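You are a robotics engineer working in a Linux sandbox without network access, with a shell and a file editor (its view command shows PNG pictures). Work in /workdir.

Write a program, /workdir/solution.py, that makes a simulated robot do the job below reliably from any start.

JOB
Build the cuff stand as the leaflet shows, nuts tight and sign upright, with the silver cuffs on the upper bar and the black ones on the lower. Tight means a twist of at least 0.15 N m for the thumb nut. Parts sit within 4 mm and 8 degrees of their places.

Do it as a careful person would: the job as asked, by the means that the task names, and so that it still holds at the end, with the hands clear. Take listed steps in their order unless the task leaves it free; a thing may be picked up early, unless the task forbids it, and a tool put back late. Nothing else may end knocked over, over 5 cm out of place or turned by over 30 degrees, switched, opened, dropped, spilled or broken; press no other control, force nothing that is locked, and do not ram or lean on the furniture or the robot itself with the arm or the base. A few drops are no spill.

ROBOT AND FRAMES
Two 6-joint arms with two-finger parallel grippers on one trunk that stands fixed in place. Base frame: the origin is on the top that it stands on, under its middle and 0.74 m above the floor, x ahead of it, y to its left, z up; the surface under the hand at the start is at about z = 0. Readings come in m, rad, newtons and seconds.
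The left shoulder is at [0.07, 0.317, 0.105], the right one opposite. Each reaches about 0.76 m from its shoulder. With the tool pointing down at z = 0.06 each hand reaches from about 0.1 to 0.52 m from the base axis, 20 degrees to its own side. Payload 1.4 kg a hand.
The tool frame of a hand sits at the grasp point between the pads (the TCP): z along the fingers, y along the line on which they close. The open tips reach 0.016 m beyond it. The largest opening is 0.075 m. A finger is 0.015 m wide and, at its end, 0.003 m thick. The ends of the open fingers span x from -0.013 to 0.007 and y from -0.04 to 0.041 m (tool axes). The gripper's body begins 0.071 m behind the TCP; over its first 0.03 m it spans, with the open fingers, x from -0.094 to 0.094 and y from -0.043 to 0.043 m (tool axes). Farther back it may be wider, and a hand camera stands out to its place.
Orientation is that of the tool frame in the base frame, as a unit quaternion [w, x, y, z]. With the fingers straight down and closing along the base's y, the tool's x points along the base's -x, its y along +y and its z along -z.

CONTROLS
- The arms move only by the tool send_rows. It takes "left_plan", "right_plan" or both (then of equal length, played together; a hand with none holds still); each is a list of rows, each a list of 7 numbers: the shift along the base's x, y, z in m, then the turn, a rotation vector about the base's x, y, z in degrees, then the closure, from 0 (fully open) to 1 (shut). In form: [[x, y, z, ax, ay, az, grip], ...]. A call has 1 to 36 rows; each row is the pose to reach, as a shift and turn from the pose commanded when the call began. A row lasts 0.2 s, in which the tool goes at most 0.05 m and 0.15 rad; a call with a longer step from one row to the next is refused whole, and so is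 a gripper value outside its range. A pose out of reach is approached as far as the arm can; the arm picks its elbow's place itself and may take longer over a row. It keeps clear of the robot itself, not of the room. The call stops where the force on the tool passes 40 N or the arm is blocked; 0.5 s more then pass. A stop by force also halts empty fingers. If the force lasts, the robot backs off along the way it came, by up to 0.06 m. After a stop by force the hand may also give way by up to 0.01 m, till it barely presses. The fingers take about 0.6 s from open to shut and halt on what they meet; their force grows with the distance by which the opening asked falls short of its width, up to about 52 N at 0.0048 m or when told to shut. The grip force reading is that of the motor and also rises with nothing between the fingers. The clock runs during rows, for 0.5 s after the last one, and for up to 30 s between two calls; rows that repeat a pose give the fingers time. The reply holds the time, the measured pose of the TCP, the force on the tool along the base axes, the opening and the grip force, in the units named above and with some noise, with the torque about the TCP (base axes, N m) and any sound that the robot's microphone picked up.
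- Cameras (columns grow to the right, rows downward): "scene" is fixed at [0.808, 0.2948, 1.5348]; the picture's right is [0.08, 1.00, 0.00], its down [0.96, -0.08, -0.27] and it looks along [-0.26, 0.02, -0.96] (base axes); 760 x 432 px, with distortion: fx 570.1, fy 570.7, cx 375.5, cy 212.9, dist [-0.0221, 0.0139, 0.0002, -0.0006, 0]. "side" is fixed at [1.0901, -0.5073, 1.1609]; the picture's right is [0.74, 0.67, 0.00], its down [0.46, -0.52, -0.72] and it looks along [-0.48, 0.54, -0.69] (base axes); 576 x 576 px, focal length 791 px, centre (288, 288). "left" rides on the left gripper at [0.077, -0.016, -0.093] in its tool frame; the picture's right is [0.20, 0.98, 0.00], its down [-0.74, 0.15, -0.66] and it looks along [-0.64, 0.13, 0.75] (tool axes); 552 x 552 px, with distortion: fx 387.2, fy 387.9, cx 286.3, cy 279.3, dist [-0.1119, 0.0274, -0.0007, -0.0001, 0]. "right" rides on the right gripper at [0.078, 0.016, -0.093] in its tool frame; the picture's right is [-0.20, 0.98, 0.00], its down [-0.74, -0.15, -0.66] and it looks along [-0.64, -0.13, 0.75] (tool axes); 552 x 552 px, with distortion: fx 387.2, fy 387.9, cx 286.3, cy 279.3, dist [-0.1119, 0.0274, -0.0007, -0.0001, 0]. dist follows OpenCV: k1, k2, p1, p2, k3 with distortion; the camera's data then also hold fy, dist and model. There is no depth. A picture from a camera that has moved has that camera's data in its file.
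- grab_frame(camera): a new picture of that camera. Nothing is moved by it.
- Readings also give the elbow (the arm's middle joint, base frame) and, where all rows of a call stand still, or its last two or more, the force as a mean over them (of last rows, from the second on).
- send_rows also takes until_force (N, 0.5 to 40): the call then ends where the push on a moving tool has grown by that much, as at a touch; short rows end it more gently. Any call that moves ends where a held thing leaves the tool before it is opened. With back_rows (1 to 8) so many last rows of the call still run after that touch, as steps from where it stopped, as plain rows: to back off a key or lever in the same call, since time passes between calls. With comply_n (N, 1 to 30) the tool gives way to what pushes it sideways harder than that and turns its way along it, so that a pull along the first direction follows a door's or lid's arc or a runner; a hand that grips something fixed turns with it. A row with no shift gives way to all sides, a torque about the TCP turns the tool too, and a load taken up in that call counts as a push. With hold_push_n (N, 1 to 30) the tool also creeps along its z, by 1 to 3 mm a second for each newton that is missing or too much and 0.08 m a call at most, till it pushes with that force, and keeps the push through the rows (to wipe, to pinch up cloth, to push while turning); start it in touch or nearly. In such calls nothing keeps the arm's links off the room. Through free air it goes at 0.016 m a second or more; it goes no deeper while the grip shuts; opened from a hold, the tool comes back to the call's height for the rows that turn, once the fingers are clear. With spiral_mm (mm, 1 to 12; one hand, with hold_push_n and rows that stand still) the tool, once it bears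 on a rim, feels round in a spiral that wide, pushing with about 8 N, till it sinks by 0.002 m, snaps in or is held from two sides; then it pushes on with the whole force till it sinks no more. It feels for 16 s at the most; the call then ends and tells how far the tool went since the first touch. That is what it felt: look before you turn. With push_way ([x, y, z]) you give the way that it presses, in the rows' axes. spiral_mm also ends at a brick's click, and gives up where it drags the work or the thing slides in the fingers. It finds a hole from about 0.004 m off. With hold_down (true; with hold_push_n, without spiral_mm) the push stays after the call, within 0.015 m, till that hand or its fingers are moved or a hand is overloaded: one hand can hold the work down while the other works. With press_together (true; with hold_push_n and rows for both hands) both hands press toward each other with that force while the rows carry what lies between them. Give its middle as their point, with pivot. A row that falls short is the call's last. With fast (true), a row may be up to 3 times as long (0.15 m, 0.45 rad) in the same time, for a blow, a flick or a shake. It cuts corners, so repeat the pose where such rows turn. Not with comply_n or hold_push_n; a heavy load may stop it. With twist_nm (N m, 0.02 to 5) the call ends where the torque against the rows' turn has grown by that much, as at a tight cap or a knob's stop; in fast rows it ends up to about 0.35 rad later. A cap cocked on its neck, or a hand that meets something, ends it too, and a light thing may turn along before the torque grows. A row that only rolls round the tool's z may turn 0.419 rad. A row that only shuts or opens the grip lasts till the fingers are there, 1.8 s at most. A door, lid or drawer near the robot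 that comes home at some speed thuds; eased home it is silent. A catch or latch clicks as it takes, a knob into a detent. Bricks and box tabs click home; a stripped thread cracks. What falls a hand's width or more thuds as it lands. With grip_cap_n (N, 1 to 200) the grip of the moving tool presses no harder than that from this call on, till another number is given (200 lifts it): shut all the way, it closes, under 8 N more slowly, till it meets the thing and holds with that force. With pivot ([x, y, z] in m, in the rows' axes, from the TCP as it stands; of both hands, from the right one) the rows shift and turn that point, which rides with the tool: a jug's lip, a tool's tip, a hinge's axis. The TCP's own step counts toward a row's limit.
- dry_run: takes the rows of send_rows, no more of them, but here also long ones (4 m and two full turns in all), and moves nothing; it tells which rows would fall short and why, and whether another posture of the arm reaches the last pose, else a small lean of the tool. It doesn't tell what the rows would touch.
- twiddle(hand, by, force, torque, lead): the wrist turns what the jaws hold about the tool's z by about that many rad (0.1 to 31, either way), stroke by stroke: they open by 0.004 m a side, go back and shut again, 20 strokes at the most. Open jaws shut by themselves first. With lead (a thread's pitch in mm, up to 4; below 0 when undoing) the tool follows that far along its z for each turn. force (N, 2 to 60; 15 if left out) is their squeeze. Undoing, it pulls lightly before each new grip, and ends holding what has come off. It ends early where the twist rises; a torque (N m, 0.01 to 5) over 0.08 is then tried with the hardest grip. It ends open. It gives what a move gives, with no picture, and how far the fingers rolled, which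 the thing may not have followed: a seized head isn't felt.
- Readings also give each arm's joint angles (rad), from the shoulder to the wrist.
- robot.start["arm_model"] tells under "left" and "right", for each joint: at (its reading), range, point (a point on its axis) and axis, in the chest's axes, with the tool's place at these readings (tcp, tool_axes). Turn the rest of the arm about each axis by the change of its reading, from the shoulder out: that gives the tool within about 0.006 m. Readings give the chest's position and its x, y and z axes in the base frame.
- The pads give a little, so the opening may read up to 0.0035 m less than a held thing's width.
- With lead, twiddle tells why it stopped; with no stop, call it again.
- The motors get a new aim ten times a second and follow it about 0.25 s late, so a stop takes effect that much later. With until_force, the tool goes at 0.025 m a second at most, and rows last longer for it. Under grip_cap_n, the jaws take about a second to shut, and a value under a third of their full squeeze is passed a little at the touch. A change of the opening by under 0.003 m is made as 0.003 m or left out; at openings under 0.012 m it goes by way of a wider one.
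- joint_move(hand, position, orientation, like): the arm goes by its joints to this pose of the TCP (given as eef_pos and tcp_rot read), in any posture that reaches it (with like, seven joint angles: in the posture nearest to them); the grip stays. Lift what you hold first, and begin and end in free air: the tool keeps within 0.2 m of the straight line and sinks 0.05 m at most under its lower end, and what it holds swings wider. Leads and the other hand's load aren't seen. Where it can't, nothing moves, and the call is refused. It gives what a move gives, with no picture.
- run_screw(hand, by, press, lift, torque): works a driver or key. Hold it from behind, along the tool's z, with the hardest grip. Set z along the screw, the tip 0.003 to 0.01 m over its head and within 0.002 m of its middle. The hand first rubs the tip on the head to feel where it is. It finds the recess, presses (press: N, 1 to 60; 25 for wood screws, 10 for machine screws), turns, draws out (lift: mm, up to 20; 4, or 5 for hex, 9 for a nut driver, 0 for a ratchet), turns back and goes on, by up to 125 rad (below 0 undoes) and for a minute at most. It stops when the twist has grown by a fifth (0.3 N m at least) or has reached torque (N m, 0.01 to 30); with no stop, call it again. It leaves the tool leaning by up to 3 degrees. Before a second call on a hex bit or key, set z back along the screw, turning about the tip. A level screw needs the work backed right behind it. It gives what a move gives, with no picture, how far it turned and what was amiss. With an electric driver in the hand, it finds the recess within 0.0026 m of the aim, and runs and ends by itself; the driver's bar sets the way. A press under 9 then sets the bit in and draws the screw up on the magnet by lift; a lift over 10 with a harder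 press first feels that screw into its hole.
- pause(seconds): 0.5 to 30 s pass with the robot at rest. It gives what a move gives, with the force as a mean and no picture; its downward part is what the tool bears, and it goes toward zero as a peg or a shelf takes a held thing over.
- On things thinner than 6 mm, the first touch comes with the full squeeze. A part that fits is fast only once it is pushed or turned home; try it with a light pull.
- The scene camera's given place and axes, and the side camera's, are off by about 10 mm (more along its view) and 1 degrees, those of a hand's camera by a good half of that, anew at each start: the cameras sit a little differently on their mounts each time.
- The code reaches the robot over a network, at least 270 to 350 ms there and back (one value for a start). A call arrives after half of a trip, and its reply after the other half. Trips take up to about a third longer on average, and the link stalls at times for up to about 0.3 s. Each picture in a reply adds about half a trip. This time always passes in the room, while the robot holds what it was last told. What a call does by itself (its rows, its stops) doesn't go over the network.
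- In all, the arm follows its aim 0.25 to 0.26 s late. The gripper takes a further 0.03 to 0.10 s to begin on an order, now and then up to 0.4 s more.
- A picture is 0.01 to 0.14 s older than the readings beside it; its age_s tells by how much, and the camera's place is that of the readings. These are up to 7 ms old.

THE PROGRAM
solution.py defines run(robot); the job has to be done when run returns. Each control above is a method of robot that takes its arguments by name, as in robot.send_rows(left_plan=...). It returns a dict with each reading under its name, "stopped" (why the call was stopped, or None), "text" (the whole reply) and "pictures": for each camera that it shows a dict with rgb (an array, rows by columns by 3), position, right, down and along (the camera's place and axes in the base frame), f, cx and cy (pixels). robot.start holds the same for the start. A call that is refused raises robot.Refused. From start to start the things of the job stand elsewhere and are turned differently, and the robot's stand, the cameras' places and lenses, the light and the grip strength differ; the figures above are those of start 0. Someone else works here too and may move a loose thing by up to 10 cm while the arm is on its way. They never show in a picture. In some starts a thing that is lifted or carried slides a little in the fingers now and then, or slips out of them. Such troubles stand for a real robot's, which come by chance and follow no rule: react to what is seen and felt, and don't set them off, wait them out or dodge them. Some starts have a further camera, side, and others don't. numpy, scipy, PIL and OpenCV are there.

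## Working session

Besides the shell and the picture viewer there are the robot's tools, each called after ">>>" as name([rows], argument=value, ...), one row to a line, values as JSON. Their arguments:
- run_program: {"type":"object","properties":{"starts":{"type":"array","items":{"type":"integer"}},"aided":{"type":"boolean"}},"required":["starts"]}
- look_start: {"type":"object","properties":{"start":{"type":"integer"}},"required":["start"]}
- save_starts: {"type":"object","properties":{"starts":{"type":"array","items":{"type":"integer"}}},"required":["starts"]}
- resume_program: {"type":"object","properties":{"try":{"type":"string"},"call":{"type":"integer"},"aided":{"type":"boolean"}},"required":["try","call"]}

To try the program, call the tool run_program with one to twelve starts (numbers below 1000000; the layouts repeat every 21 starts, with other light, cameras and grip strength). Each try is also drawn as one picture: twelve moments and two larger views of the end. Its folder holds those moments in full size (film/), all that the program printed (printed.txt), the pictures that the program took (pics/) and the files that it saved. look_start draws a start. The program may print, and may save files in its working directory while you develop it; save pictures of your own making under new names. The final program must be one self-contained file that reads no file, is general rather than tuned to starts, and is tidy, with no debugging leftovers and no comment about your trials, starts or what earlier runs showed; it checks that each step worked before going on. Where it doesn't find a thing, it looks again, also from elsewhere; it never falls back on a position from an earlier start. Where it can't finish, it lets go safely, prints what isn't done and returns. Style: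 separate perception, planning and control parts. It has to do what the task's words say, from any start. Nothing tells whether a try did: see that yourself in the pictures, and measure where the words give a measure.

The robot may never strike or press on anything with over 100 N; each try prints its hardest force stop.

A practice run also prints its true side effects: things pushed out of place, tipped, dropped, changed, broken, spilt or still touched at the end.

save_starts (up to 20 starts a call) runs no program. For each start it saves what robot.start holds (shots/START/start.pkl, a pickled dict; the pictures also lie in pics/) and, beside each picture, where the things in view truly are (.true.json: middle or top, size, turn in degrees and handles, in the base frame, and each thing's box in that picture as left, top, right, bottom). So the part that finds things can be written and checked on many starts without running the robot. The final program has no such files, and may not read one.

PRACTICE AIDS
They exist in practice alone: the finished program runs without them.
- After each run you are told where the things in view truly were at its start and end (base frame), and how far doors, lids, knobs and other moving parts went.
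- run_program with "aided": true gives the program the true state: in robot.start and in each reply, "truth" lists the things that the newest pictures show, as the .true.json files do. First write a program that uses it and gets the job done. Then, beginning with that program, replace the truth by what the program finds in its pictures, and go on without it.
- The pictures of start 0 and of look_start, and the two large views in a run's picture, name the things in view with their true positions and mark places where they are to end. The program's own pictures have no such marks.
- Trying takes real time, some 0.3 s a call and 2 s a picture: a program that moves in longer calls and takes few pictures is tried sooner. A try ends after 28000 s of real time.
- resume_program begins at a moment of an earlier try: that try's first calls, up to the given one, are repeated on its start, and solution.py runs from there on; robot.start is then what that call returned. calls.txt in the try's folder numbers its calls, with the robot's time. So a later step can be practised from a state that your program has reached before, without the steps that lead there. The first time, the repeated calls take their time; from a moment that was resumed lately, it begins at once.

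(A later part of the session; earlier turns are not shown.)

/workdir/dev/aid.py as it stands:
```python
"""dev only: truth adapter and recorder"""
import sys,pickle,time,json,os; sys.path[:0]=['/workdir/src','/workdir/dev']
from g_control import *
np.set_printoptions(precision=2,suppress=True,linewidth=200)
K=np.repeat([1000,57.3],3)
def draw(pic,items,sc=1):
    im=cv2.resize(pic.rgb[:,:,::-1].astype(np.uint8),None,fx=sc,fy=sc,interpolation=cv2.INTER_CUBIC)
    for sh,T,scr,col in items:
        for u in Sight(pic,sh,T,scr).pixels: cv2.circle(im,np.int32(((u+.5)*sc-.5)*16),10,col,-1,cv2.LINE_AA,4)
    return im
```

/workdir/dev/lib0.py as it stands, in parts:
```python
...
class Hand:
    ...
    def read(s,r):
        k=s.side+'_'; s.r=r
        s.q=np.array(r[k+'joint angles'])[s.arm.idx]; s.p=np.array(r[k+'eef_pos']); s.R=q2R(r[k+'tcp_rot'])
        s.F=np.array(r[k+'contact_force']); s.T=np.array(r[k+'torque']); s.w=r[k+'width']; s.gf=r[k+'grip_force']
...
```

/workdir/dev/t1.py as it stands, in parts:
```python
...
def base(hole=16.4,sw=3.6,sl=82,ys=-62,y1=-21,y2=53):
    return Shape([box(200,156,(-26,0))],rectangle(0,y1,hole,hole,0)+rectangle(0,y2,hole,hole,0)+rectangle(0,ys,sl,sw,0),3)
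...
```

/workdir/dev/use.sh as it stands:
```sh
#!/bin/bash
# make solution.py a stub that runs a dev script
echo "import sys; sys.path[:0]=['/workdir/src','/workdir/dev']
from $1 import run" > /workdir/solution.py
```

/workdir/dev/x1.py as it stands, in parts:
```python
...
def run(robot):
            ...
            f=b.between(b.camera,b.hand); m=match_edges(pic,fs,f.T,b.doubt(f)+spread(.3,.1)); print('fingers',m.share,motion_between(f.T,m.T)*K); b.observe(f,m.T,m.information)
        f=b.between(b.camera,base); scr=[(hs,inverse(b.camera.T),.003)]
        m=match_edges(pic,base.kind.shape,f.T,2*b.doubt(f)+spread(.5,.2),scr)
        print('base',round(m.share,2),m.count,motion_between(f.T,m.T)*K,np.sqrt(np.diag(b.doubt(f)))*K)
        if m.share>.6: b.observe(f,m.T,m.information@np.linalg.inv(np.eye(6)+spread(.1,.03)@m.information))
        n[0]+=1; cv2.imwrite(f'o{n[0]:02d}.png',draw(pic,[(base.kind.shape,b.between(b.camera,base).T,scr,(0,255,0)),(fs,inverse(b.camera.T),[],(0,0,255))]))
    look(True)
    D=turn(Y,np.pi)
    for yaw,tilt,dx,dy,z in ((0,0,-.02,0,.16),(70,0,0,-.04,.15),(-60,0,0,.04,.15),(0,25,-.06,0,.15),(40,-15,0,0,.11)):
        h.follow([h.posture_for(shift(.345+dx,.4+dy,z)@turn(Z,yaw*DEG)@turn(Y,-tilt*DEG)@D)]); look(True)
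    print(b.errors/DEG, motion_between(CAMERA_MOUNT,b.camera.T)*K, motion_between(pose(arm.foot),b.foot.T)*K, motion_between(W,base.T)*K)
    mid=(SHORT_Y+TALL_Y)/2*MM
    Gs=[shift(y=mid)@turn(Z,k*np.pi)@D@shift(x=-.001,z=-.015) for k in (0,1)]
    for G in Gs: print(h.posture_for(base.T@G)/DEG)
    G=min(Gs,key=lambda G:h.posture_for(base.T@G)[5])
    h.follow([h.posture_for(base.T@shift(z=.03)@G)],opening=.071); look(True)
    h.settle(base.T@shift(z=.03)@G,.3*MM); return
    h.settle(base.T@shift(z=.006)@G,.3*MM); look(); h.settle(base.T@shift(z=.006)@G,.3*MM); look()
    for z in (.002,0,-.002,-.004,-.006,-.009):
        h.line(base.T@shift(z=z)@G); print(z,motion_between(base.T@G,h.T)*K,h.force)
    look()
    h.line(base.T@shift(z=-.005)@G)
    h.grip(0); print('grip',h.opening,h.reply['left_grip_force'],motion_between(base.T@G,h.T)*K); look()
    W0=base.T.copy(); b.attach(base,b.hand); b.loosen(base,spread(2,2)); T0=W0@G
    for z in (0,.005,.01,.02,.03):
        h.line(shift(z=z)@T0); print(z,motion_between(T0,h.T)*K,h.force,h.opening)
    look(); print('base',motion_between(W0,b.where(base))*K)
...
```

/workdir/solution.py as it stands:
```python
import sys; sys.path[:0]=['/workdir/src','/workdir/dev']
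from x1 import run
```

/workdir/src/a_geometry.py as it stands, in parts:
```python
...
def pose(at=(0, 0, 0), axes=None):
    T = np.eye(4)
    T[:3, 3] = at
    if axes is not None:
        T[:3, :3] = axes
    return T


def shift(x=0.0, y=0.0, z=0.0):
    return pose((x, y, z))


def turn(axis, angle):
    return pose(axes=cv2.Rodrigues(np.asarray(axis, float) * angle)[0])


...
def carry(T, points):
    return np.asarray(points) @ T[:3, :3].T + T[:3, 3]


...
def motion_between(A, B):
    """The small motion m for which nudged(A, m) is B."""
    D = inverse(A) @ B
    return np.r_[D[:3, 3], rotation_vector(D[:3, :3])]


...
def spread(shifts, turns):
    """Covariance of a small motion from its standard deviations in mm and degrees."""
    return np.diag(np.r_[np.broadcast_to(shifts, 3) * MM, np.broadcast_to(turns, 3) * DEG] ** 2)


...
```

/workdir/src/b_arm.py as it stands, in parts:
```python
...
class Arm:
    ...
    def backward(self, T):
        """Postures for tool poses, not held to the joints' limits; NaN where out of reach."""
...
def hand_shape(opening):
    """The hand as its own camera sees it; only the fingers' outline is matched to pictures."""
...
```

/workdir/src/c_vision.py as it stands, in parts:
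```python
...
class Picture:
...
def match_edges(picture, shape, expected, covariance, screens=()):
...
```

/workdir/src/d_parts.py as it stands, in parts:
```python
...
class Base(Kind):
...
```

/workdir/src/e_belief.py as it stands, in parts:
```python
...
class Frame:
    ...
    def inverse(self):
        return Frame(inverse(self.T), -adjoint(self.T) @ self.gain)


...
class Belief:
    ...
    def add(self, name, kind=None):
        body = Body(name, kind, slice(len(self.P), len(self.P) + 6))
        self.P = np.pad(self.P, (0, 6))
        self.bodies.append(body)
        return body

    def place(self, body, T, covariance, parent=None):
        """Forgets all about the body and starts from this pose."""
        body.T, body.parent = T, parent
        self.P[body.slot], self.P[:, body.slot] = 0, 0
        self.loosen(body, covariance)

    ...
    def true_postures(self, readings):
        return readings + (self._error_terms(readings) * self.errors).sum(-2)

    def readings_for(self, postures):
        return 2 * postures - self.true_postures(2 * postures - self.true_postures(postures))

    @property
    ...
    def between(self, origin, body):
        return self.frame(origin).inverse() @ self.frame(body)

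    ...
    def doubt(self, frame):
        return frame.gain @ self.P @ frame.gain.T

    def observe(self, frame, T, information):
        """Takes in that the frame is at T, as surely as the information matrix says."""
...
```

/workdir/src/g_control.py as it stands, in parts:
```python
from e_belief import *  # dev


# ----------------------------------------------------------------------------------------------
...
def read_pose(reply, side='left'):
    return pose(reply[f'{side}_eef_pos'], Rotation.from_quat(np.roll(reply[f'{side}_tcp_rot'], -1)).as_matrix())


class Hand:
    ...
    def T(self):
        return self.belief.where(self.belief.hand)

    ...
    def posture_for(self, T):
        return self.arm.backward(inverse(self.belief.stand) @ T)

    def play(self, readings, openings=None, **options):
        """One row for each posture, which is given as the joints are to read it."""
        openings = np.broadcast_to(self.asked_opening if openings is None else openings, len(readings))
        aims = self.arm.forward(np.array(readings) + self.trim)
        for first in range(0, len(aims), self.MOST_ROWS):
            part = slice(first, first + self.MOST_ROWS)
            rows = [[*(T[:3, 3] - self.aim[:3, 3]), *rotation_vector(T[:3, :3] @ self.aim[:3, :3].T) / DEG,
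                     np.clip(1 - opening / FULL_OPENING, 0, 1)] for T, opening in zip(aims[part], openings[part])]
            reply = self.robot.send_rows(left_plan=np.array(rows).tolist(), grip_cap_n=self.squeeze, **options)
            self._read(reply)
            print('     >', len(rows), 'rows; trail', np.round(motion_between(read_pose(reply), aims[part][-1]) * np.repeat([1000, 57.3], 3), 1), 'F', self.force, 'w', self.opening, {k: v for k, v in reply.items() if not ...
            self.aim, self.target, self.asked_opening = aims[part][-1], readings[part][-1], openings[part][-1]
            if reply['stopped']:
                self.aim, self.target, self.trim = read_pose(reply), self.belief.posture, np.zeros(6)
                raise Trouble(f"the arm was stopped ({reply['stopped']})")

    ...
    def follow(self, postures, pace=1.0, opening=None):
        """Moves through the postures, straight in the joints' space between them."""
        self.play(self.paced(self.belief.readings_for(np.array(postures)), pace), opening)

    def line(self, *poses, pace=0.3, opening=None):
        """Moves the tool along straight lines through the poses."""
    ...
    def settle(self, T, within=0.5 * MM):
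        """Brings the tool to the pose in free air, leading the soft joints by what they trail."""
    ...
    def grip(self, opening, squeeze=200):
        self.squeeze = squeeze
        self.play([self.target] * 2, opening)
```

```bash
cd /workdir; grep '>' runs/010_start1/printed.txt | cut -c1-500
```

```text
     > 5 rows; trail [-1.6 -1.2  0.4  0.1 -0.1  0.1] F [5.3 0.9 2.7] w 0.075 {'time': 3.4, "left joints allow a turn about the tool's z of": [1.745, -2.443]} ["left joints allow a turn about the tool's z of: [1.745, -2.443]"]
     > 11 rows; trail [-0.1 -0.   0.2 -0.  -0.1 -0.2] F [-4.  -1.5 -1.9] w 0.075 {'time': 7.7, "left joints allow a turn about the tool's z of": [3.142, -1.047]} ["left joints allow a turn about the tool's z of: [3.142, -1.047]"]
     > 19 rows; trail [ 0.9  1.2  0.1  0.  -0.   0.1] F [-1.4 -0.1 -1.2] w 0.075 {'time': 13.4, "left joints allow a turn about the tool's z of": [0.524, -3.665]} ["left joints allow a turn about the tool's z of: [0.524, -3.665]"]
     > 11 rows; trail [-1.9  0.8  0.1  0.1 -0.4 -0.5] F [ 0.8 -1.   0.3] w 0.075 {'time': 17.6, "left joints allow a turn about the tool's z of": [1.745, -2.618]} ["left joints allow a turn about the tool's z of: [1.745, -2.618]"]
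     > 10 rows; trail [-3.1 -3.8  2.4 -1.2  1.9 -2.3] F [-5.6 -1.6 -2.5] w 0.075 {'time': 21.5, 'left hand out of reach, approached as far as the arm can': 'row 10 (row 10: joint 4 at its end (1 is at the shoulder); short by 0.005 m and 0.052 rad)', "left joints allow a turn about the tool's z of": [2.443, -1.745]} ['left hand out of reach, approached as far as the arm can: row 10 (row 10: joint 4 at its end (1 is at the shoulder); short by 0.005 m and 0.052 rad)', "left joints allow a turn abou
     > 19 rows; trail [ 0.7  3.8  2.3 -1.   2.  -1.5] F [4.8 0.4 0.9] w 0.071 {'time': 27.3, "left joints allow a turn about the tool's z of": [0.175, -4.014]} ["left joints allow a turn about the tool's z of: [0.175, -4.014]"]
     > 2 rows; trail [ 1.   3.1  2.5 -0.9  2.3 -2.4] F [5.2 2.7 0.8] w 0.071 {'time': 29.5, "left joints allow a turn about the tool's z of": [0.175, -4.014]} ["left joints allow a turn about the tool's z of: [0.175, -4.014]"]
     > 2 rows; trail [ 0.6  3.5  3.1 -0.8  2.3 -2.2] F [4.1 0.1 0.9] w 0.071 {'time': 30.8, "left joints allow a turn about the tool's z of": [0.175, -4.014]} ["left joints allow a turn about the tool's z of: [0.175, -4.014]"]
     > 2 rows; trail [ 0.7  3.7  2.7 -0.8  2.  -2.3] F [2.  0.8 1.5] w 0.071 {'time': 32.0, "left joints allow a turn about the tool's z of": [0.175, -4.014]} ["left joints allow a turn about the tool's z of: [0.175, -4.014]"]
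     > 2 rows; trail [ 1.1  3.7  3.2 -0.7  2.1 -2.4] F [-3.8  0.  -0.4] w 0.071 {'time': 33.3, "left joints allow a turn about the tool's z of": [0.175, -4.014]} ["left joints allow a turn about the tool's z of: [0.175, -4.014]"]
     > 2 rows; trail [ 0.8  3.   3.5 -0.9  2.1 -2.3] F [-2.6 -1.2 -1.1] w 0.071 {'time': 34.5, "left joints allow a turn about the tool's z of": [0.175, -4.014]} ["left joints allow a turn about the tool's z of: [0.175, -4.014]"]
```

```bash
cd /workdir; python3 - <<'EOF'
import re
s=open('src/g_control.py').read()
a=s.index("            print('     >'"); b=s.index("\n",a)
s=s[:a]+"""            if VERBOSE: print('     >', len(rows), 'rows; t', reply['time'], 'trail', np.round(motion_between(read_pose(reply), aims[part][-1]) * np.repeat([1000, 57.3], 3), 1), 'F', self.force, 'T', reply['left_torque'], 'w', self.opening, reply['left_grip_force'], *[l for l in reply['text'].split('\\n') if not l.startswith(('left_', 'right_', 'chest', 'time', 'left joints allow'))])  # dev"""+s[b:]
s=s.replace("""            if reply['stopped']:
""","""            if reply['stopped'] or 'as far as the arm can' in reply['text']:
""").replace("""({reply['stopped']})")""","""({reply['stopped'] or 'out of reach'})")""")
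s=s.replace("from e_belief import *  # dev\n","from e_belief import *  # dev\nVERBOSE = True  # dev\n")
open('src/g_control.py','w').write(s)
s=open('dev/x1.py').read()
s=s.replace("    h.settle(base.T@shift(z=.03)@G,.3*MM); return\n","").replace("(40,-15,0,0,.11)","(40,-8,0,0,.10)").replace("(.002,0,-.002,-.004,-.006,-.009)","(.002,0,-.002,-.003,-.004,-.005,-.006)")
open('dev/x1.py','w').write(s)
EOF
```

```text
(no output)
```

>>> run_program(starts=[1])

```text
start 1: the program crashed; ended at 49 s after 29 calls; force stops 1, the hardest at 50 N; side effects: cs base is still touched; picture: runs/011_start1/film.png
truly, at the start (base frame, m): stand base middle [0.345, 0.4, 0.022], turned 90.0 degrees; short post middle [0.36, 0.629, 0.019], turned -72.0 degrees; velvet bar middle [0.211, 0.303, 0.027], turned -89.0 degrees; black polish cuff middle [0.525, 0.229, 0.04], turned 14.0 degrees; black polish cuff middle [0.279, 0.044, 0.04], turned 94.0 degrees; tall post middle [0.29, 0.671, 0.019], turned -19.0 degrees; velvet bar middle [0.39, 0.13, 0.032], turned 90.0 degrees; silver cuff middle [0.428, 0.781, 0.04], turned -44.0 degrees; silver cuff middle [0.526, 0.774, 0.04], turned -141.0 degrees; cream sign middle [0.5, 0.47, 0.037], turned 90.0 degrees; thumb nut middle [0.464, 0.307, 0.015], turned -63.0 degrees; thumb nut middle [0.557, 0.135, 0.015], turned -125.0 degrees; boxed cuff middle [0.285, -0.295, 0.034], turned 180.0 degrees; green work board middle [0.405, 0.4, 0.005], turned 90.0 degrees; boxed cuff middle [0.285, -0.39, 0.034], turned 180.0 degrees; sign holder middle [0.5, 0.47, 0.016], turned 90.0 degrees
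truly, at the end (base frame, m): stand base middle [0.345, 0.4, 0.022], turned 90.0 degrees; short post middle [0.36, 0.629, 0.019], turned -36.0 degrees; velvet bar middle [0.211, 0.303, 0.027], turned -89.0 degrees; black polish cuff middle [0.525, 0.229, 0.04], turned 14.0 degrees; black polish cuff middle [0.279, 0.044, 0.04], turned 94.0 degrees; tall post middle [0.29, 0.671, 0.019], turned -5.0 degrees; velvet bar middle [0.39, 0.13, 0.032], turned 90.0 degrees; silver cuff middle [0.428, 0.781, 0.04], turned -44.0 degrees; silver cuff middle [0.526, 0.774, 0.04], turned -141.0 degrees; cream sign middle [0.5, 0.47, 0.037], turned 90.0 degrees; thumb nut middle [0.464, 0.307, 0.015], turned -63.0 degrees; thumb nut middle [0.557, 0.135, 0.015], turned -125.0 degrees; green work board middle [0.405, 0.4, 0.005], turned 90.0 degrees; boxed cuff middle [0.285, -0.295, 0.034], turned 180.0 degrees; boxed cuff middle [0.285, -0.39, 0.034], turned 180.0 degrees; sign holder middle [0.5, 0.47, 0.016], turned 90.0 degrees
w 0.0707 0.1
   settle 6.62 1.99 [-0.02  0.16  0.09 -0.29 -0.03  0.  ] [-0.15  0.16  0.85 -1.53 -0.08 -0.25]
     > 2 rows; t 41.1 trail [ 0.8  2.   6.2 -0.4 -0.3  0.1] F [-2.8 -1.7 19.3] T [-0.26, -0.65, -0.17] w 0.0706 0.1
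   settle 6.96 1.92 [-0.13  0.21 -0.1  -0.02 -0.25 -0.12] [-0.17  0.33  0.94 -1.72 -0.11 -0.25]
     > 2 rows; t 42.3 trail [ 0.6  2.5  6.9 -0.3 -0.5  0. ] F [-1.  -5.1 18.2] T [-0.12, -0.24, -0.06] w 0.0707 0.0
   settle 6.86 1.92 [-0.03  0.29 -0.16  0.03 -0.15 -0.01] [-0.3   0.54  0.84 -1.72 -0.35 -0.36]
     > 2 rows; t 43.6 trail [ 0.4  3.   7.2 -0.4 -0.4  0. ] F [-4.2 -4.9 19.5] T [-0.14, -0.82, -0.16] w 0.0706 0.1
base 0.99 133 [ 0.59  0.34 -1.29  0.23  0.23  0.07] [0.43 0.5  0.29 0.13 0.11 0.11]
     > 4 rows; t 46.2 trail [ 0.2  3.9  9.5 -0.7 -0.4 -0.1] F [-5.  -6.1 26.1] T [-0.25, -1.02, -0.3] w 0.0706 0.1
0.002 [-2.31  1.26  2.89  0.65 -0.43  2.25] [-5.  -6.1 26.1]
     > 4 rows; t 47.8 trail [ 0.2  5.4  9.7 -0.9 -0.4 -0.1] F [ 0.2 -8.1 32.5] T [-0.34, 0.82, 0.11] w 0.0707 0.1
0 [-2.31 -0.42  4.7   0.82 -0.44  2.24] [ 0.2 -8.1 32.5]
     > 4 rows; t 49.0 trail [-0.6  2.8 17.1  0.1 -1.2 -0.3] F [ 1.  -2.7 16.7] T [-0.19, 0.53, 0.11] w 0.0707 0.2 stops so far: 1, the hardest at 50 N stopped in row 3 (left hand): the force on the tool passed its limit at 50 N (the readings are from after the stop); the commanded pose is now the measured one
Traceback (most recent call last):
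  File "/workdir/dev/x1.py", line 30, in run
    h.line(base.T@shift(z=z)@G); print(z,motion_between(base.T@G,h.T)*K,h.force)
    ~~~~~~^^^^^^^^^^^^^^^^^^^^^
  File "/workdir/src/g_control.py", line 86, in line
    self.follow(postures, pace, opening)
    ~~~~~~~~~~~^^^^^^^^^^^^^^^^^^^^^^^^^
  File "/workdir/src/g_control.py", line 77, in follow
    self.play(self.paced(self.belief.readings_for(np.array(postures)), pace), opening)
    ~~~~~~~~~^^^^^^^^^^^^^^^^^^^^^^^^^^^^^^^^^^^^^^^^^^^^^^^^^^^^^^^^^^^^^^^^^^^^^^^^^
  File "/workdir/src/g_control.py", line 58, in play
    raise Trouble(f"the arm was stopped ({reply['stopped'] or 'out of reach'})")
g_control.Trouble: the arm was stopped (stopped in row 3 (left hand): the force on the tool passed its limit at 50 N (the readings are from after the stop); the commanded pose is now the measured one)
```

```bash
cd /workdir; tail -n +22 runs/011_start1/printed.txt | cut -c1-250
```

```text
[-27.91  11.02 110.43  59.3   90.49  62.07]
[ -11.32    4.63  117.8    58.42   90.26 -101.35]
     > 19 rows; t 27.3 trail [ 0.4  0.7 -0.3 -0.2  0.3  0.2] F [4.2 0.1 0.6] T [-0.01, 0.02, 0.04] w 0.071 0.1
fingers 0.9507084425591785 [-0.03  0.   -0.    0.02 -0.04  0.03]
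base 0.99 173 [ 0.39 -1.29 -0.    0.02  0.13 -0.19] [0.75 1.01 0.46 0.18 0.17 0.16]
     > 5 rows; t 30.3 trail [ 0.3  0.1  1.1 -0.1  0.2 -0.3] F [0.2 0.6 1.7] T [0.01, 0.0, 0.01] w 0.071 0.0
   settle 5.52 1.97 [ 0.05  0.06  0.24 -0.42  0.18  0.3 ] [0. 0. 0. 0. 0. 0.]
     > 2 rows; t 31.5 trail [ 1.1  0.2  1.9 -0.2  0.2 -0.2] F [1.6 0.3 4.3] T [-0.09, -0.09, -0.06] w 0.071 0.1
   settle 5.95 1.62 [-0.13  0.    0.2  -0.29  0.03 -0.21] [ 0.05  0.06  0.24 -0.42  0.18  0.3 ]
     > 2 rows; t 32.8 trail [ 1.2  0.6  2.2 -0.2  0.2  0.1] F [ 2.3 -0.6  9.9] T [-0.19, -0.36, -0.09] w 0.0709 0.0
   settle 6.15 1.43 [-0.04  0.08 -0.02 -0.06 -0.04 -0.28] [-0.08  0.06  0.44 -0.71  0.21  0.1 ]
     > 2 rows; t 34.0 trail [ 1.2  1.   2.4 -0.2  0.2  0.3] F [-3.5 -2.3  9.2] T [-0.11, -0.33, -0.07] w 0.0707 0.1
   settle 6.22 1.43 [-0.02  0.07 -0.03 -0.03 -0.04 -0.26] [-0.12  0.14  0.42 -0.76  0.17 -0.18]
     > 2 rows; t 35.2 trail [ 1.4  1.1  2.8 -0.3  0.2  0.2] F [-4.8 -1.6  6.1] T [-0.11, -0.32, -0.05] w 0.0707 0.1
   settle 6.13 1.77 [-0.   -0.    0.11 -0.2   0.02  0.08] [-0.14  0.21  0.39 -0.8   0.14 -0.44]
     > 2 rows; t 36.5 trail [ 1.   1.5  3.1 -0.3  0.3  0.1] F [-4.7 -2.3  7.4] T [-0.05, -0.4, -0.09] w 0.0707 0.2
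base 0.99 132 [ 1.85  0.38 -0.58  0.17  0.09  0.17] [0.53 0.86 0.41 0.17 0.12 0.14]
   settle 6.52 1.93 [ 0.07 -0.02  0.4  -0.51  0.14 -0.06] [-0.14  0.2   0.5  -0.99  0.16 -0.35]
     > 2 rows; t 38.7 trail [ 0.8  1.5  4.3 -0.5  0.   0.1] F [ 0.1 -1.  13.7] T [-0.23, -0.42, -0.09] w 0.0707 0.2
   settle 6.26 1.95 [-0.05  0.19  0.1  -0.3  -0.18 -0.03] [-0.1  -0.03  0.75 -1.23  0.1  -0.21]
     > 2 rows; t 39.9 trail [ 0.9  2.1  5.4 -0.6  0.   0.1] F [-0.9 -0.3 16. ] T [-0.24, -0.53, -0.1] w 0.0707 0.1
   settle 6.62 1.99 [-0.02  0.16  0.09 -0.29 -0.03  0.  ] [-0.15  0.16  0.85 -1.53 -0.08 -0.25]
     > 2 rows; t 41.1 trail [ 0.8  2.   6.2 -0.4 -0.3  0.1] F [-2.8 -1.7 19.3] T [-0.26, -0.65, -0.17] w 0.0706 0.1
   settle 6.96 1.92 [-0.13  0.21 -0.1  -0.02 -0.25 -0.12] [-0.17  0.33  0.94 -1.72 -0.11 -0.25]
     > 2 rows; t 42.3 trail [ 0.6  2.5  6.9 -0.3 -0.5  0. ] F [-1.  -5.1 18.2] T [-0.12, -0.24, -0.06] w 0.0707 0.0
   settle 6.86 1.92 [-0.03  0.29 -0.16  0.03 -0.15 -0.01] [-0.3   0.54  0.84 -1.72 -0.35 -0.36]
     > 2 rows; t 43.6 trail [ 0.4  3.   7.2 -0.4 -0.4  0. ] F [-4.2 -4.9 19.5] T [-0.14, -0.82, -0.16] w 0.0706 0.1
base 0.99 133 [ 0.59  0.34 -1.29  0.23  0.23  0.07] [0.43 0.5  0.29 0.13 0.11 0.11]
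     > 4 rows; t 46.2 trail [ 0.2  3.9  9.5 -0.7 -0.4 -0.1] F [-5.  -6.1 26.1] T [-0.25, -1.02, -0.3] w 0.0706 0.1
0.002 [-2.31  1.26  2.89  0.65 -0.43  2.25] [-5.  -6.1 26.1]
     > 4 rows; t 47.8 trail [ 0.2  5.4  9.7 -0.9 -0.4 -0.1] F [ 0.2 -8.1 32.5] T [-0.34, 0.82, 0.11] w 0.0707 0.1
0 [-2.31 -0.42  4.7   0.82 -0.44  2.24] [ 0.2 -8.1 32.5]
     > 4 rows; t 49.0 trail [-0.6  2.8 17.1  0.1 -1.2 -0.3] F [ 1.  -2.7 16.7] T [-0.19, 0.53, 0.11] w 0.0707 0.2 stops so far: 1, the hardest at 50 N stopped in row 3 (left hand): the force on the tool passed its limit at 50 N (the readings are from
Traceback (most recent call last):
  File "/workdir/dev/x1.py", line 30, in run
    h.line(base.T@shift(z=z)@G); print(z,motion_between(base.T@G,h.T)*K,h.force)
    ~~~~~~^^^^^^^^^^^^^^^^^^^^^
  File "/workdir/src/g_control.py", line 86, in line
    self.follow(postures, pace, opening)
    ~~~~~~~~~~~^^^^^^^^^^^^^^^^^^^^^^^^^
  File "/workdir/src/g_control.py", line 77, in follow
    self.play(self.paced(self.belief.readings_for(np.array(postures)), pace), opening)
    ~~~~~~~~~^^^^^^^^^^^^^^^^^^^^^^^^^^^^^^^^^^^^^^^^^^^^^^^^^^^^^^^^^^^^^^^^^^^^^^^^^
  File "/workdir/src/g_control.py", line 58, in play
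    raise Trouble(f"the arm was stopped ({reply['stopped'] or 'out of reach'})")
g_control.Trouble: the arm was stopped (stopped in row 3 (left hand): the force on the tool passed its limit at 50 N (the readings are from after the stop); the commanded pose is now the measured one)
```

```bash
cd /workdir; python3 - <<'EOF'
s=open('src/e_belief.py').read()
s=s.replace("""        return 2 * postures - self.true_postures(2 * postures - self.true_postures(postures))
""","""        guess = 2 * postures - self.true_postures(postures)
        return guess + postures - self.true_postures(guess)
""")
open('src/e_belief.py','w').write(s)
EOF
```

```text
(no output)
```

>>> run_program(starts=[1])

```text
start 1: the program ran to its end; ended at 83 s after 49 calls; force stops 0; side effects: none; picture: runs/012_start1/film.png
truly, at the start (base frame, m): stand base middle [0.345, 0.4, 0.022], turned 90.0 degrees; short post middle [0.36, 0.629, 0.019], turned -72.0 degrees; velvet bar middle [0.211, 0.303, 0.027], turned -89.0 degrees; black polish cuff middle [0.525, 0.229, 0.04], turned 14.0 degrees; black polish cuff middle [0.279, 0.044, 0.04], turned 94.0 degrees; tall post middle [0.29, 0.671, 0.019], turned -19.0 degrees; velvet bar middle [0.39, 0.13, 0.032], turned 90.0 degrees; silver cuff middle [0.428, 0.781, 0.04], turned -44.0 degrees; silver cuff middle [0.526, 0.774, 0.04], turned -141.0 degrees; cream sign middle [0.5, 0.47, 0.037], turned 90.0 degrees; thumb nut middle [0.464, 0.307, 0.015], turned -63.0 degrees; thumb nut middle [0.557, 0.135, 0.015], turned -125.0 degrees; boxed cuff middle [0.285, -0.295, 0.034], turned 180.0 degrees; green work board middle [0.405, 0.4, 0.005], turned 90.0 degrees; boxed cuff middle [0.285, -0.39, 0.034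], turned 180.0 degrees; sign holder middle [0.5, 0.47, 0.016], turned 90.0 degrees
truly, at the end (base frame, m): stand base middle [0.345, 0.4, 0.022], turned 90.0 degrees; short post middle [0.36, 0.629, 0.019], turned -72.0 degrees; velvet bar middle [0.211, 0.303, 0.027], turned -89.0 degrees; black polish cuff middle [0.525, 0.229, 0.04], turned 14.0 degrees; black polish cuff middle [0.279, 0.044, 0.04], turned 94.0 degrees; tall post middle [0.29, 0.671, 0.019], turned -19.0 degrees; velvet bar middle [0.39, 0.13, 0.032], turned 90.0 degrees; silver cuff middle [0.428, 0.781, 0.04], turned -44.0 degrees; silver cuff middle [0.526, 0.774, 0.04], turned -141.0 degrees; cream sign middle [0.5, 0.47, 0.037], turned 90.0 degrees; thumb nut middle [0.464, 0.307, 0.015], turned -63.0 degrees; thumb nut middle [0.557, 0.135, 0.015], turned -125.0 degrees; green work board middle [0.405, 0.4, 0.005], turned 90.0 degrees; boxed cuff middle [0.285, -0.295, 0.034], turned 180.0 degrees; boxed cuff middle [0.285, -0.39, 0.034], turned 180.0 degrees; sign holder middle [0.5, 0.47, 0.016], turned 90.0 degrees
 [ 4.2 -1.  16.1]
     > 3 rows; t 51.6 trail [ 0.   0.1  5.3  0.1 -0.4  0.2] F [-1.1 -1.7 14.6] T [-0.22, 0.25, 0.09] w 0.0707 0.1
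-0.006 [-0.12 -0.95  0.41  0.13  0.46 -0.06] [-1.1 -1.7 14.6]
base 0.97 124 [ 0.78  0.4  -1.01  0.18  0.06  0.11] [0.42 0.61 0.33 0.14 0.1  0.12]
     > 3 rows; t 53.8 trail [ 0.2 -0.2  5.2  0.3 -0.4  0.1] F [ 3.3 -4.6 15.8] T [-0.14, 0.61, 0.15] w 0.0707 0.0
     > 2 rows; t 55.6 trail [-1.3  0.6  5.1 -0.1 -0.8 -0.1] F [-1.2 -1.1 14.3] T [-0.19, 0.01, 0.0] w 0.0 41.6
grip 0.0 41.6 [ 1.18 -1.52 -0.31  0.4   0.84  0.17]
base 0.98 183 [ 0.03  0.04 -0.37  0.03  0.25  0.06] [0.34 0.36 0.25 0.1  0.09 0.1 ]
     > 3 rows; t 57.9 trail [-1.4  0.5  1.1  0.1 -0.7  0. ] F [-0.6 -2.2  2.9] T [0.01, -0.01, 0.0] w 0.0 41.1
0 [ 1.37 -1.58 -1.31  0.16  0.7   0.03] [-0.6 -2.2  2.9] 0.0
     > 3 rows; t 59.3 trail [-0.7 -0.1 -0.4  0.2 -0.3  0.1] F [ 2.8  0.5 -0.3] T [0.06, 0.0, 0.01] w 0.0 41.5
0.005 [ 0.72 -1.04 -4.79  0.09  0.29  0.03] [ 2.8  0.5 -0.3] 0.0
     > 3 rows; t 60.8 trail [-0.8  0.4 -1.2 -0.1 -0.3  0.1] F [-0.2 -0.6 -2.2] T [0.04, -0.02, 0.0] w 0.0 41.9
0.01 [ 0.77 -1.44 -8.95  0.34  0.36  0.02] [-0.2 -0.6 -2.2] 0.0
     > 3 rows; t 62.2 trail [-1.7  0.8 -0.7 -0.1 -0.3  0.1] F [ 2.1 -1.6 -1.9] T [0.08, -0.02, 0.02] w 0.0 41.9
0.02 [  1.71  -1.9  -19.44   0.36   0.35   0.01] [ 2.1 -1.6 -1.9] 0.0
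     > 3 rows; t 63.7 trail [-1.7  0.9 -0.8 -0.1 -0.3  0.1] F [ 0.5  0.  -1.7] T [0.07, -0.01, 0.04] w 0.0 41.1
0.03 [  1.72  -2.   -29.43   0.38   0.35   0.  ] [ 0.5  0.  -1.7] 0.0
base 0.67 201 [  2.49   5.29 -13.84   4.97  -0.6   -0.13] [2. 2. 2. 2. 2. 2.]
base [ 2.73  5.95 15.26  5.12  0.08  0.05]
     > 36 rows; t 72.8 trail [-0.8 -0.8 -1.7  0.1 -0.1 -0.5] F [3.4 1.5 1.7] T [-0.04, 0.01, 0.0] w 0.0 42.3
     > 4 rows; t 74.5 trail [ 0.2 -0.3 -0.7  0.2 -0.2 -0.5] F [ 0.5  1.  -0.6] T [0.04, -0.01, -0.03] w 0.0 41.2
0.0 [-21.93  19.03  94.78  67.86  90.69  37.22]
base 0.06 201 [-0.77  0.74  2.89  0.69  1.82 -0.57] [2.02 2.03 2.01 2.04 2.   2.  ]
base [ 0.88  3.46 15.72  4.33  0.03 -0.55]
     > 5 rows; t 78.1 trail [-0.3 -0.4  4.3  0.2 -0.3 -0.4] F [ 1.2 -0.1  8.8] T [0.12, -0.04, -0.03] w 0.0 41.5
     > 2 rows; t 80.2 trail [-0.4 -3.5  5.7  0.9 -0.1 -0.8] F [-3.1  0.1  1.9] T [0.05, 0.05, -0.06] w 0.0707 0.0
     > 7 rows; t 82.4 trail [ 1.2 -0.1 -0.9  0.2 -0.  -0.3] F [ 0.2  0.9 -2.9] T [0.08, -0.02, -0.02] w 0.0707 0.0
base 0.09 211 [-17.47 -11.66   0.33   0.     0.08   4.94] [6.51 6.64 0.59 0.21 0.22 3.14]
base [0. 0. 0. 0. 0. 0.]
```

```bash
cd /workdir; tail -n +26 runs/012_start1/printed.txt | cut -c1-200 | head -50
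```

```text
base 0.99 174 [ 0.33 -1.19  0.06  0.02  0.13 -0.19] [0.76 1.02 0.47 0.18 0.17 0.16]
     > 4 rows; t 29.5 trail [ 0.6  0.7  1.2 -0.2  0.1  0.4] F [-0.4  0.8  1.6] T [0.01, -0.01, 0.07] w 0.071 0.0
   settle 1.44 0.44 [-0.05  0.01  0.31 -0.5   0.12 -0.48] [0. 0. 0. 0. 0. 0.]
     > 2 rows; t 30.8 trail [ 1.2  0.7  0.8 -0.1  0.1  0.2] F [ 2.   1.4 -0.2] T [-0.06, 0.05, -0.02] w 0.071 0.0
   settle 0.69 0.31 [-0.15  0.12 -0.26  0.23 -0.08  0.06] [-0.05  0.01  0.31 -0.5   0.12 -0.48]
     > 2 rows; t 32.0 trail [ 0.7  0.7  0.6  0.  -0.   0. ] F [-3.9 -0.3 -0.3] T [0.01, -0.04, 0.01] w 0.071 0.1
   settle 0.63 0.31 [ 0.05  0.1  -0.18  0.19 -0.08  0.27] [-0.2   0.13  0.06 -0.27  0.04 -0.42]
     > 2 rows; t 33.3 trail [ 0.3  0.6  0.3  0.1 -0.1 -0.2] F [-4.2 -0.1 -0.8] T [0.0, 0.0, 0.02] w 0.071 0.0
   settle 0.69 0.31 [ 0.05  0.07 -0.16  0.19 -0.08  0.26] [-0.15  0.23 -0.12 -0.08 -0.03 -0.15]
     > 2 rows; t 34.5 trail [ 0.4 -0.1  0.1  0.1 -0.1 -0.1] F [-2.7 -0.8 -0.8] T [-0.03, -0.04, 0.01] w 0.071 0.1
   settle 1.07 0.11 [-0.05 -0.17  0.12  0.06 -0.01 -0.16] [-0.1   0.3  -0.28  0.11 -0.11  0.11]
     > 2 rows; t 35.7 trail [ 0.2 -0.7 -0.2  0.1 -0.2  0. ] F [-0.6  0.9 -0.2] T [0.01, 0.0, 0.02] w 0.071 0.0
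base 0.99 139 [ 0.56  0.02  0.03  0.09  0.1  -0.06] [0.53 0.86 0.41 0.17 0.12 0.14]
   settle 1.5 0.07 [-0.17 -0.3   0.24  0.07 -0.07 -0.18] [-0.15  0.14 -0.16  0.16 -0.12 -0.05]
     > 2 rows; t 37.9 trail [-0.1 -1.8 -0.3  0.1 -0.2  0.2] F [-0.2  0.3  0.2] T [0.04, 0.01, 0.01] w 0.071 0.0
   settle 0.86 0.26 [ 0.04 -0.1   0.1   0.12 -0.03 -0.19] [-0.21 -0.19  0.1   0.12 -0.17 -0.16]
     > 2 rows; t 39.2 trail [ 0.  -1.  -0.3  0.2  0.   0.1] F [ 4.2 -0.3 -0.1] T [0.03, 0.01, 0.04] w 0.071 0.0
   settle 0.78 0.31 [ 0.18  0.26 -0.22  0.03  0.28  0.27] [-0.17 -0.3   0.2   0.25 -0.2  -0.35]
     > 2 rows; t 40.4 trail [ 0.3 -0.9 -0.4  0.  -0.  -0. ] F [1.3 1.  0.2] T [0.0, 0.01, 0.02] w 0.071 0.0
   settle 0.28 0.23 [-0.12 -0.14  0.11 -0.17 -0.09 -0.03] [ 0.01 -0.04 -0.01  0.28  0.08 -0.08]
base 0.99 142 [ 0.43 -0.12  0.13  0.05  0.05 -0.07] [0.41 0.44 0.3  0.12 0.1  0.12]
     > 3 rows; t 42.9 trail [ 1.   0.3  0.2 -0.1  0.1 -0. ] F [0.8 0.7 2.2] T [-0.01, 0.02, 0.03] w 0.071 0.0
0.002 [-0.97 -1.18 -2.47  0.28 -0.03  0.1 ] [0.8 0.7 2.2]
     > 3 rows; t 44.3 trail [ 0.4  0.1  1.6  0.  -0.   0.2] F [-0.8 -0.4  1.9] T [-0.01, 0.03, 0.03] w 0.071 0.1
0 [-0.36 -1.   -1.87  0.2   0.05 -0.06] [-0.8 -0.4  1.9]
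     > 3 rows; t 45.8 trail [-0.  -0.3  1.9 -0.1 -0.   0.2] F [-2.4 -1.1  6.2] T [-0.13, -0.2, -0.03] w 0.0709 0.1
-0.002 [ 0.05 -0.58 -0.17  0.35  0.05 -0.06] [-2.4 -1.1  6.2]
     > 3 rows; t 47.2 trail [ 0.2 -0.4  2.7 -0.1 -0.  -0. ] F [ 0.6 -0.2 10.8] T [-0.16, -0.34, -0.07] w 0.0707 0.2
-0.003 [-0.24 -0.48  0.03  0.35  0.05  0.1 ] [ 0.6 -0.2 10.8]
     > 3 rows; t 48.7 trail [-0.1 -0.1  3.5  0.1 -0.1  0.2] F [-2.6 -2.2 11.9] T [-0.21, -0.02, 0.01] w 0.0709 0.2
-0.004 [ 0.06 -0.83  0.21  0.12  0.13 -0.06] [-2.6 -2.2 11.9]
     > 3 rows; t 50.2 trail [ 0.1  0.1  4.4  0.1 -0.4  0.2] F [ 4.2 -1.  16.1] T [-0.28, 0.52, 0.13] w 0.0707 0.0
-0.005 [-0.12 -1.05  0.31  0.13  0.46 -0.06] [ 4.2 -1.  16.1]
     > 3 rows; t 51.6 trail [ 0.   0.1  5.3  0.1 -0.4  0.2] F [-1.1 -1.7 14.6] T [-0.22, 0.25, 0.09] w 0.0707 0.1
-0.006 [-0.12 -0.95  0.41  0.13  0.46 -0.06] [-1.1 -1.7 14.6]
base 0.97 124 [ 0.78  0.4  -1.01  0.18  0.06  0.11] [0.42 0.61 0.33 0.14 0.1  0.12]
     > 3 rows; t 53.8 trail [ 0.2 -0.2  5.2  0.3 -0.4  0.1] F [ 3.3 -4.6 15.8] T [-0.14, 0.61, 0.15] w 0.0707 0.0
     > 2 rows; t 55.6 trail [-1.3  0.6  5.1 -0.1 -0.8 -0.1] F [-1.2 -1.1 14.3] T [-0.19, 0.01, 0.0] w 0.0 41.6
grip 0.0 41.6 [ 1.18 -1.52 -0.31  0.4   0.84  0.17]
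base 0.98 183 [ 0.03  0.04 -0.37  0.03  0.25  0.06] [0.34 0.36 0.25 0.1  0.09 0.1 ]
     > 3 rows; t 57.9 trail [-1.4  0.5  1.1  0.1 -0.7  0. ] F [-0.6 -2.2  2.9] T [0.01, -0.01, 0.0] w 0.0 41.1
0 [ 1.37 -1.58 -1.31  0.16  0.7   0.03] [-0.6 -2.2  2.9] 0.0
     > 3 rows; t 59.3 trail [-0.7 -0.1 -0.4  0.2 -0.3  0.1] F [ 2.8  0.5 -0.3] T [0.06, 0.0, 0.01] w 0.0 41.5
0.005 [ 0.72 -1.04 -4.79  0.09  0.29  0.03] [ 2.8  0.5 -0.3] 0.0
     > 3 rows; t 60.8 trail [-0.8  0.4 -1.2 -0.1 -0.3  0.1] F [-0.2 -0.6 -2.2] T [0.04, -0.02, 0.0] w 0.0 41.9
0.01 [ 0.77 -1.44 -8.95  0.34  0.36  0.02] [-0.2 -0.6 -2.2] 0.0
     > 3 rows; t 62.2 trail [-1.7  0.8 -0.7 -0.1 -0.3  0.1] F [ 2.1 -1.6 -1.9] T [0.08, -0.02, 0.02] w 0.0 41.9
0.02 [  1.71  -1.9  -19.44   0.36   0.35   0.01] [ 2.1 -1.6 -1.9] 0.0
     > 3 rows; t 63.7 trail [-1.7  0.9 -0.8 -0.1 -0.3  0.1] F [ 0.5  0.  -1.7] T [0.07, -0.01, 0.04] w 0.0 41.1
0.03 [  1.72  -2.   -29.43   0.38   0.35   0.  ] [ 0.5  0.  -1.7] 0.0
```

```bash
cd /workdir; cat > dev/x2.py <<'EOF'
from aid import *
import g_control
def run(robot):
    g_control.VERBOSE=False
    st=robot.start; arm=Arm(st['arm_model']['left'],np.array(st['chest position']))
    b=Belief(arm,arm.backward(read_pose(st))); h=Hand(robot,b)
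    base=b.add('base',Base()); W=shift(.345,.4,.035)@turn(Z,np.pi/2)
    b.place(base,W,spread((5,5,.3),(.1,.1,2))); n=[0]
    def look(fingers=False):
        pic=Picture(robot.grab_frame(camera='left')['pictures']['left'])
        b.arrive(arm.backward(pic.given_pose@inverse(CAMERA_MOUNT)))
        hs,fs=hand_shape(h.opening)
        if fingers:
            f=b.between(b.camera,b.hand); m=match_edges(pic,fs,f.T,b.doubt(f)+spread(.3,.1)); b.observe(f,m.T,m.information)
        f=b.between(b.camera,base); scr=[(hs,inverse(b.camera.T),.003)]
        m=match_edges(pic,base.kind.shape,f.T,2*b.doubt(f)+spread(.5,.2),scr)
        if m.share>.6: b.observe(f,m.T,m.information@np.linalg.inv(np.eye(6)+spread(.1,.03)@m.information))
        else: print('no match')
    look(True)
    D=turn(Y,np.pi)
    for yaw,tilt,dx,dy,z in ((0,0,-.02,0,.16),(70,0,0,-.04,.15),(-60,0,0,.04,.15),(0,25,-.06,0,.15)):
        h.follow([h.posture_for(shift(.345+dx,.4+dy,z)@turn(Z,yaw*DEG)@turn(Y,-tilt*DEG)@D)]); look(True)
    def arrive(T,rounds,corr=1,log=False):
        wanted=b.readings_for(h.posture_for(T)); back=b.readings_for(h.posture_for(shift(z=.01)@T))-wanted
        back=np.where(back<0,-1,1)*np.maximum(np.abs(back),np.array([.6,.8,.8,1,.8,1])*DEG)
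        for k in range(rounds):
            h.play([wanted+back*s for s in (.7,1,1,.7,.4,.15,0,0)])
            err=wanted-b.posture
            if log: print('  arrive',(T[:3,3]-h.T[:3,3])*1000,err/DEG,h.trim/DEG)
            h.trim=h.trim+corr*err
    h.grip(0)
    for yaw,tilt in ((0,0),(60,30)):
        T=shift(.345,.4,.08)@turn(Z,yaw*DEG)@turn(Y,-tilt*DEG)@D; h.follow([h.posture_for(T)]); h.trim*=0
        arrive(T,5,0,True); arrive(T,5,1,True)
        for k in range(1,6):
            T2=shift(z=-.003*k)@T; h.line(T2); print('  down',(T2[:3,3]-h.T[:3,3])*1000)
    for where,p in (('flat',(0.04,0.0,0)),('hole',(0,SHORT_Y*MM,0))):
      for tilt in (-30,-15,0,15,30,40):
        tip=(0.007,0,0.015) if tilt>5 else (0.0015,0,0.015) if tilt>-5 else (-0.004,0,0.0145)
        P=carry(base.T,p); T=pose(P)@turn(Y,-tilt*DEG)@D@pose(-np.array(tip))
        h.trim*=0; h.follow([h.posture_for(shift(z=.03)@T)]); look(); arrive(shift(z=.004)@T,3); out=[]
        for z in np.arange(0,-.0121,-.002):
            h.line(shift(z=z)@T); act=(carry(h.T,tip)-P)*1000; out.append(round(act[2],1))
            if act[2]-z*1000>2.5: break
        look(); print(where,tilt,out,'final tip',(carry(b.between(base,b.hand).T,tip)-p)*1000,h.force,h.reply['left_torque'])
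        h.line(shift(z=.03)@T)
EOF
dev/use.sh x2
```

```text
(no output)
```

>>> run_program(starts=[1])

```text
start 1: the program crashed; ended at 92 s after 43 calls; force stops 0; side effects: none; picture: runs/013_start1/film.png
truly, at the start (base frame, m): stand base middle [0.345, 0.4, 0.022], turned 90.0 degrees; short post middle [0.36, 0.629, 0.019], turned -72.0 degrees; velvet bar middle [0.211, 0.303, 0.027], turned -89.0 degrees; black polish cuff middle [0.525, 0.229, 0.04], turned 14.0 degrees; black polish cuff middle [0.279, 0.044, 0.04], turned 94.0 degrees; tall post middle [0.29, 0.671, 0.019], turned -19.0 degrees; velvet bar middle [0.39, 0.13, 0.032], turned 90.0 degrees; silver cuff middle [0.428, 0.781, 0.04], turned -44.0 degrees; silver cuff middle [0.526, 0.774, 0.04], turned -141.0 degrees; cream sign middle [0.5, 0.47, 0.037], turned 90.0 degrees; thumb nut middle [0.464, 0.307, 0.015], turned -63.0 degrees; thumb nut middle [0.557, 0.135, 0.015], turned -125.0 degrees; boxed cuff middle [0.285, -0.295, 0.034], turned 180.0 degrees; green work board middle [0.405, 0.4, 0.005], turned 90.0 degrees; boxed cuff middle [0.285, -0.39, 0.034], turned 180.0 degrees; sign holder middle [0.5, 0.47, 0.016], turned 90.0 degrees
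truly, at the end (base frame, m): stand base middle [0.345, 0.4, 0.022], turned 90.0 degrees; short post middle [0.36, 0.629, 0.019], turned -72.0 degrees; velvet bar middle [0.211, 0.303, 0.027], turned -89.0 degrees; black polish cuff middle [0.525, 0.229, 0.04], turned 14.0 degrees; black polish cuff middle [0.279, 0.044, 0.04], turned 94.0 degrees; tall post middle [0.29, 0.671, 0.019], turned -19.0 degrees; velvet bar middle [0.39, 0.13, 0.032], turned 90.0 degrees; silver cuff middle [0.428, 0.781, 0.04], turned -44.0 degrees; silver cuff middle [0.526, 0.774, 0.04], turned -141.0 degrees; cream sign middle [0.5, 0.47, 0.037], turned 90.0 degrees; thumb nut middle [0.464, 0.307, 0.015], turned -63.0 degrees; thumb nut middle [0.557, 0.135, 0.015], turned -125.0 degrees; green work board middle [0.405, 0.4, 0.005], turned 90.0 degrees; boxed cuff middle [0.285, -0.295, 0.034], turned 180.0 degrees; sign holder middle [0.5, 0.47, 0.016], turned 90.0 degrees; boxed cuff middle [0.285, -0.39, 0.034], turned 180.0 degrees
-0.38  0.5  -0.21 -0.14  0.25] [-0.12  0.09 -0.03 -0.15  0.22 -0.48]
  arrive [ 0.86 -0.29  0.89] [ 0.2   0.17 -0.41  0.27  0.25  0.3 ] [-0.2  -0.29  0.48 -0.36  0.08 -0.23]
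  arrive [ 0.42  0.94 -0.25] [-0.17  0.48 -0.52  0.41 -0.13 -0.3 ] [-0.01 -0.12  0.07 -0.09  0.33  0.06]
  arrive [ 0.32 -1.11 -1.17] [ 0.21 -0.31  0.62 -0.68  0.02  0.08] [-0.18  0.36 -0.45  0.33  0.21 -0.24]
  down [-0.25 -0.46  0.3 ]
  down [-1.33 -0.84 -0.71]
  down [-0.64 -0.92 -0.01]
  down [-0.94 -0.98  0.69]
  down [ 0.34 -0.17  0.59]
  arrive [-0.1   0.43 -0.75] [-0.06  0.08  0.1  -0.15  0.02 -0.07] [ 0.  0.  0. -0.  0. -0.]
  arrive [-0.01 -0.97 -0.74] [ 0.05 -0.16  0.32 -0.29 -0.23  0.05] [ 0.  0.  0. -0.  0. -0.]
  arrive [ 0.9   0.43 -1.05] [-0.14  0.22  0.04 -0.35 -0.23 -0.23] [ 0.  0.  0. -0.  0.  0.]
  arrive [0.89 0.24 1.45] [-0.14 -0.12 -0.19 -0.01 -0.27 -0.16] [ 0.  0.  0. -0.  0.  0.]
  arrive [-0.1   0.23 -0.65] [-0.06 -0.08  0.25 -0.32 -0.06 -0.19] [ 0.  0.  0. -0.  0.  0.]
  arrive [ 0.89 -0.77 -0.34] [ 0.13 -0.02  0.13 -0.3  -0.07  0.1 ] [ 0.  0.  0. -0.  0.  0.]
  arrive [-0.3  -0.07 -0.24] [-0.11 -0.09  0.12 -0.1  -0.24 -0.25] [ 0.13 -0.02  0.13 -0.3  -0.07  0.1 ]
  arrive [-0.19  0.03 -0.55] [ 0.09  0.39 -0.32  0.42  0.22  0.14] [ 0.02 -0.11  0.26 -0.4  -0.31 -0.15]
  arrive [-1.09  1.13  0.35] [-0.4  -0.16  0.03  0.11 -0.3  -0.19] [ 0.12  0.28 -0.06  0.02 -0.09 -0.01]
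  arrive [ 0.5   0.53 -0.15] [-0.1   0.04  0.03 -0.23 -0.08 -0.23] [-0.28  0.12 -0.03  0.13 -0.39 -0.21]
  down [-0.21 -0.44 -0.05]
  down [ 0.57 -1.62  1.35]
  down [ 0.46 -0.6   0.84]
  down [-0.24 -0.69  0.04]
  down [ 0.25 -0.67 -0.07]
Traceback (most recent call last):
  File "/workdir/dev/x2.py", line 41, in run
    h.trim*=0; h.follow([h.posture_for(shift(z=.03)@T)]); look(); arrive(shift(z=.004)@T,3); out=[]
               ~~~~~~~~^^^^^^^^^^^^^^^^^^^^^^^^^^^^^^^^^
  File "/workdir/src/g_control.py", line 77, in follow
    self.play(self.paced(self.belief.readings_for(np.array(postures)), pace), opening)
    ~~~~~~~~~^^^^^^^^^^^^^^^^^^^^^^^^^^^^^^^^^^^^^^^^^^^^^^^^^^^^^^^^^^^^^^^^^^^^^^^^^
  File "/workdir/src/g_control.py", line 58, in play
    raise Trouble(f"the arm was stopped ({reply['stopped'] or 'out of reach'})")
g_control.Trouble: the arm was stopped (out of reach)
```

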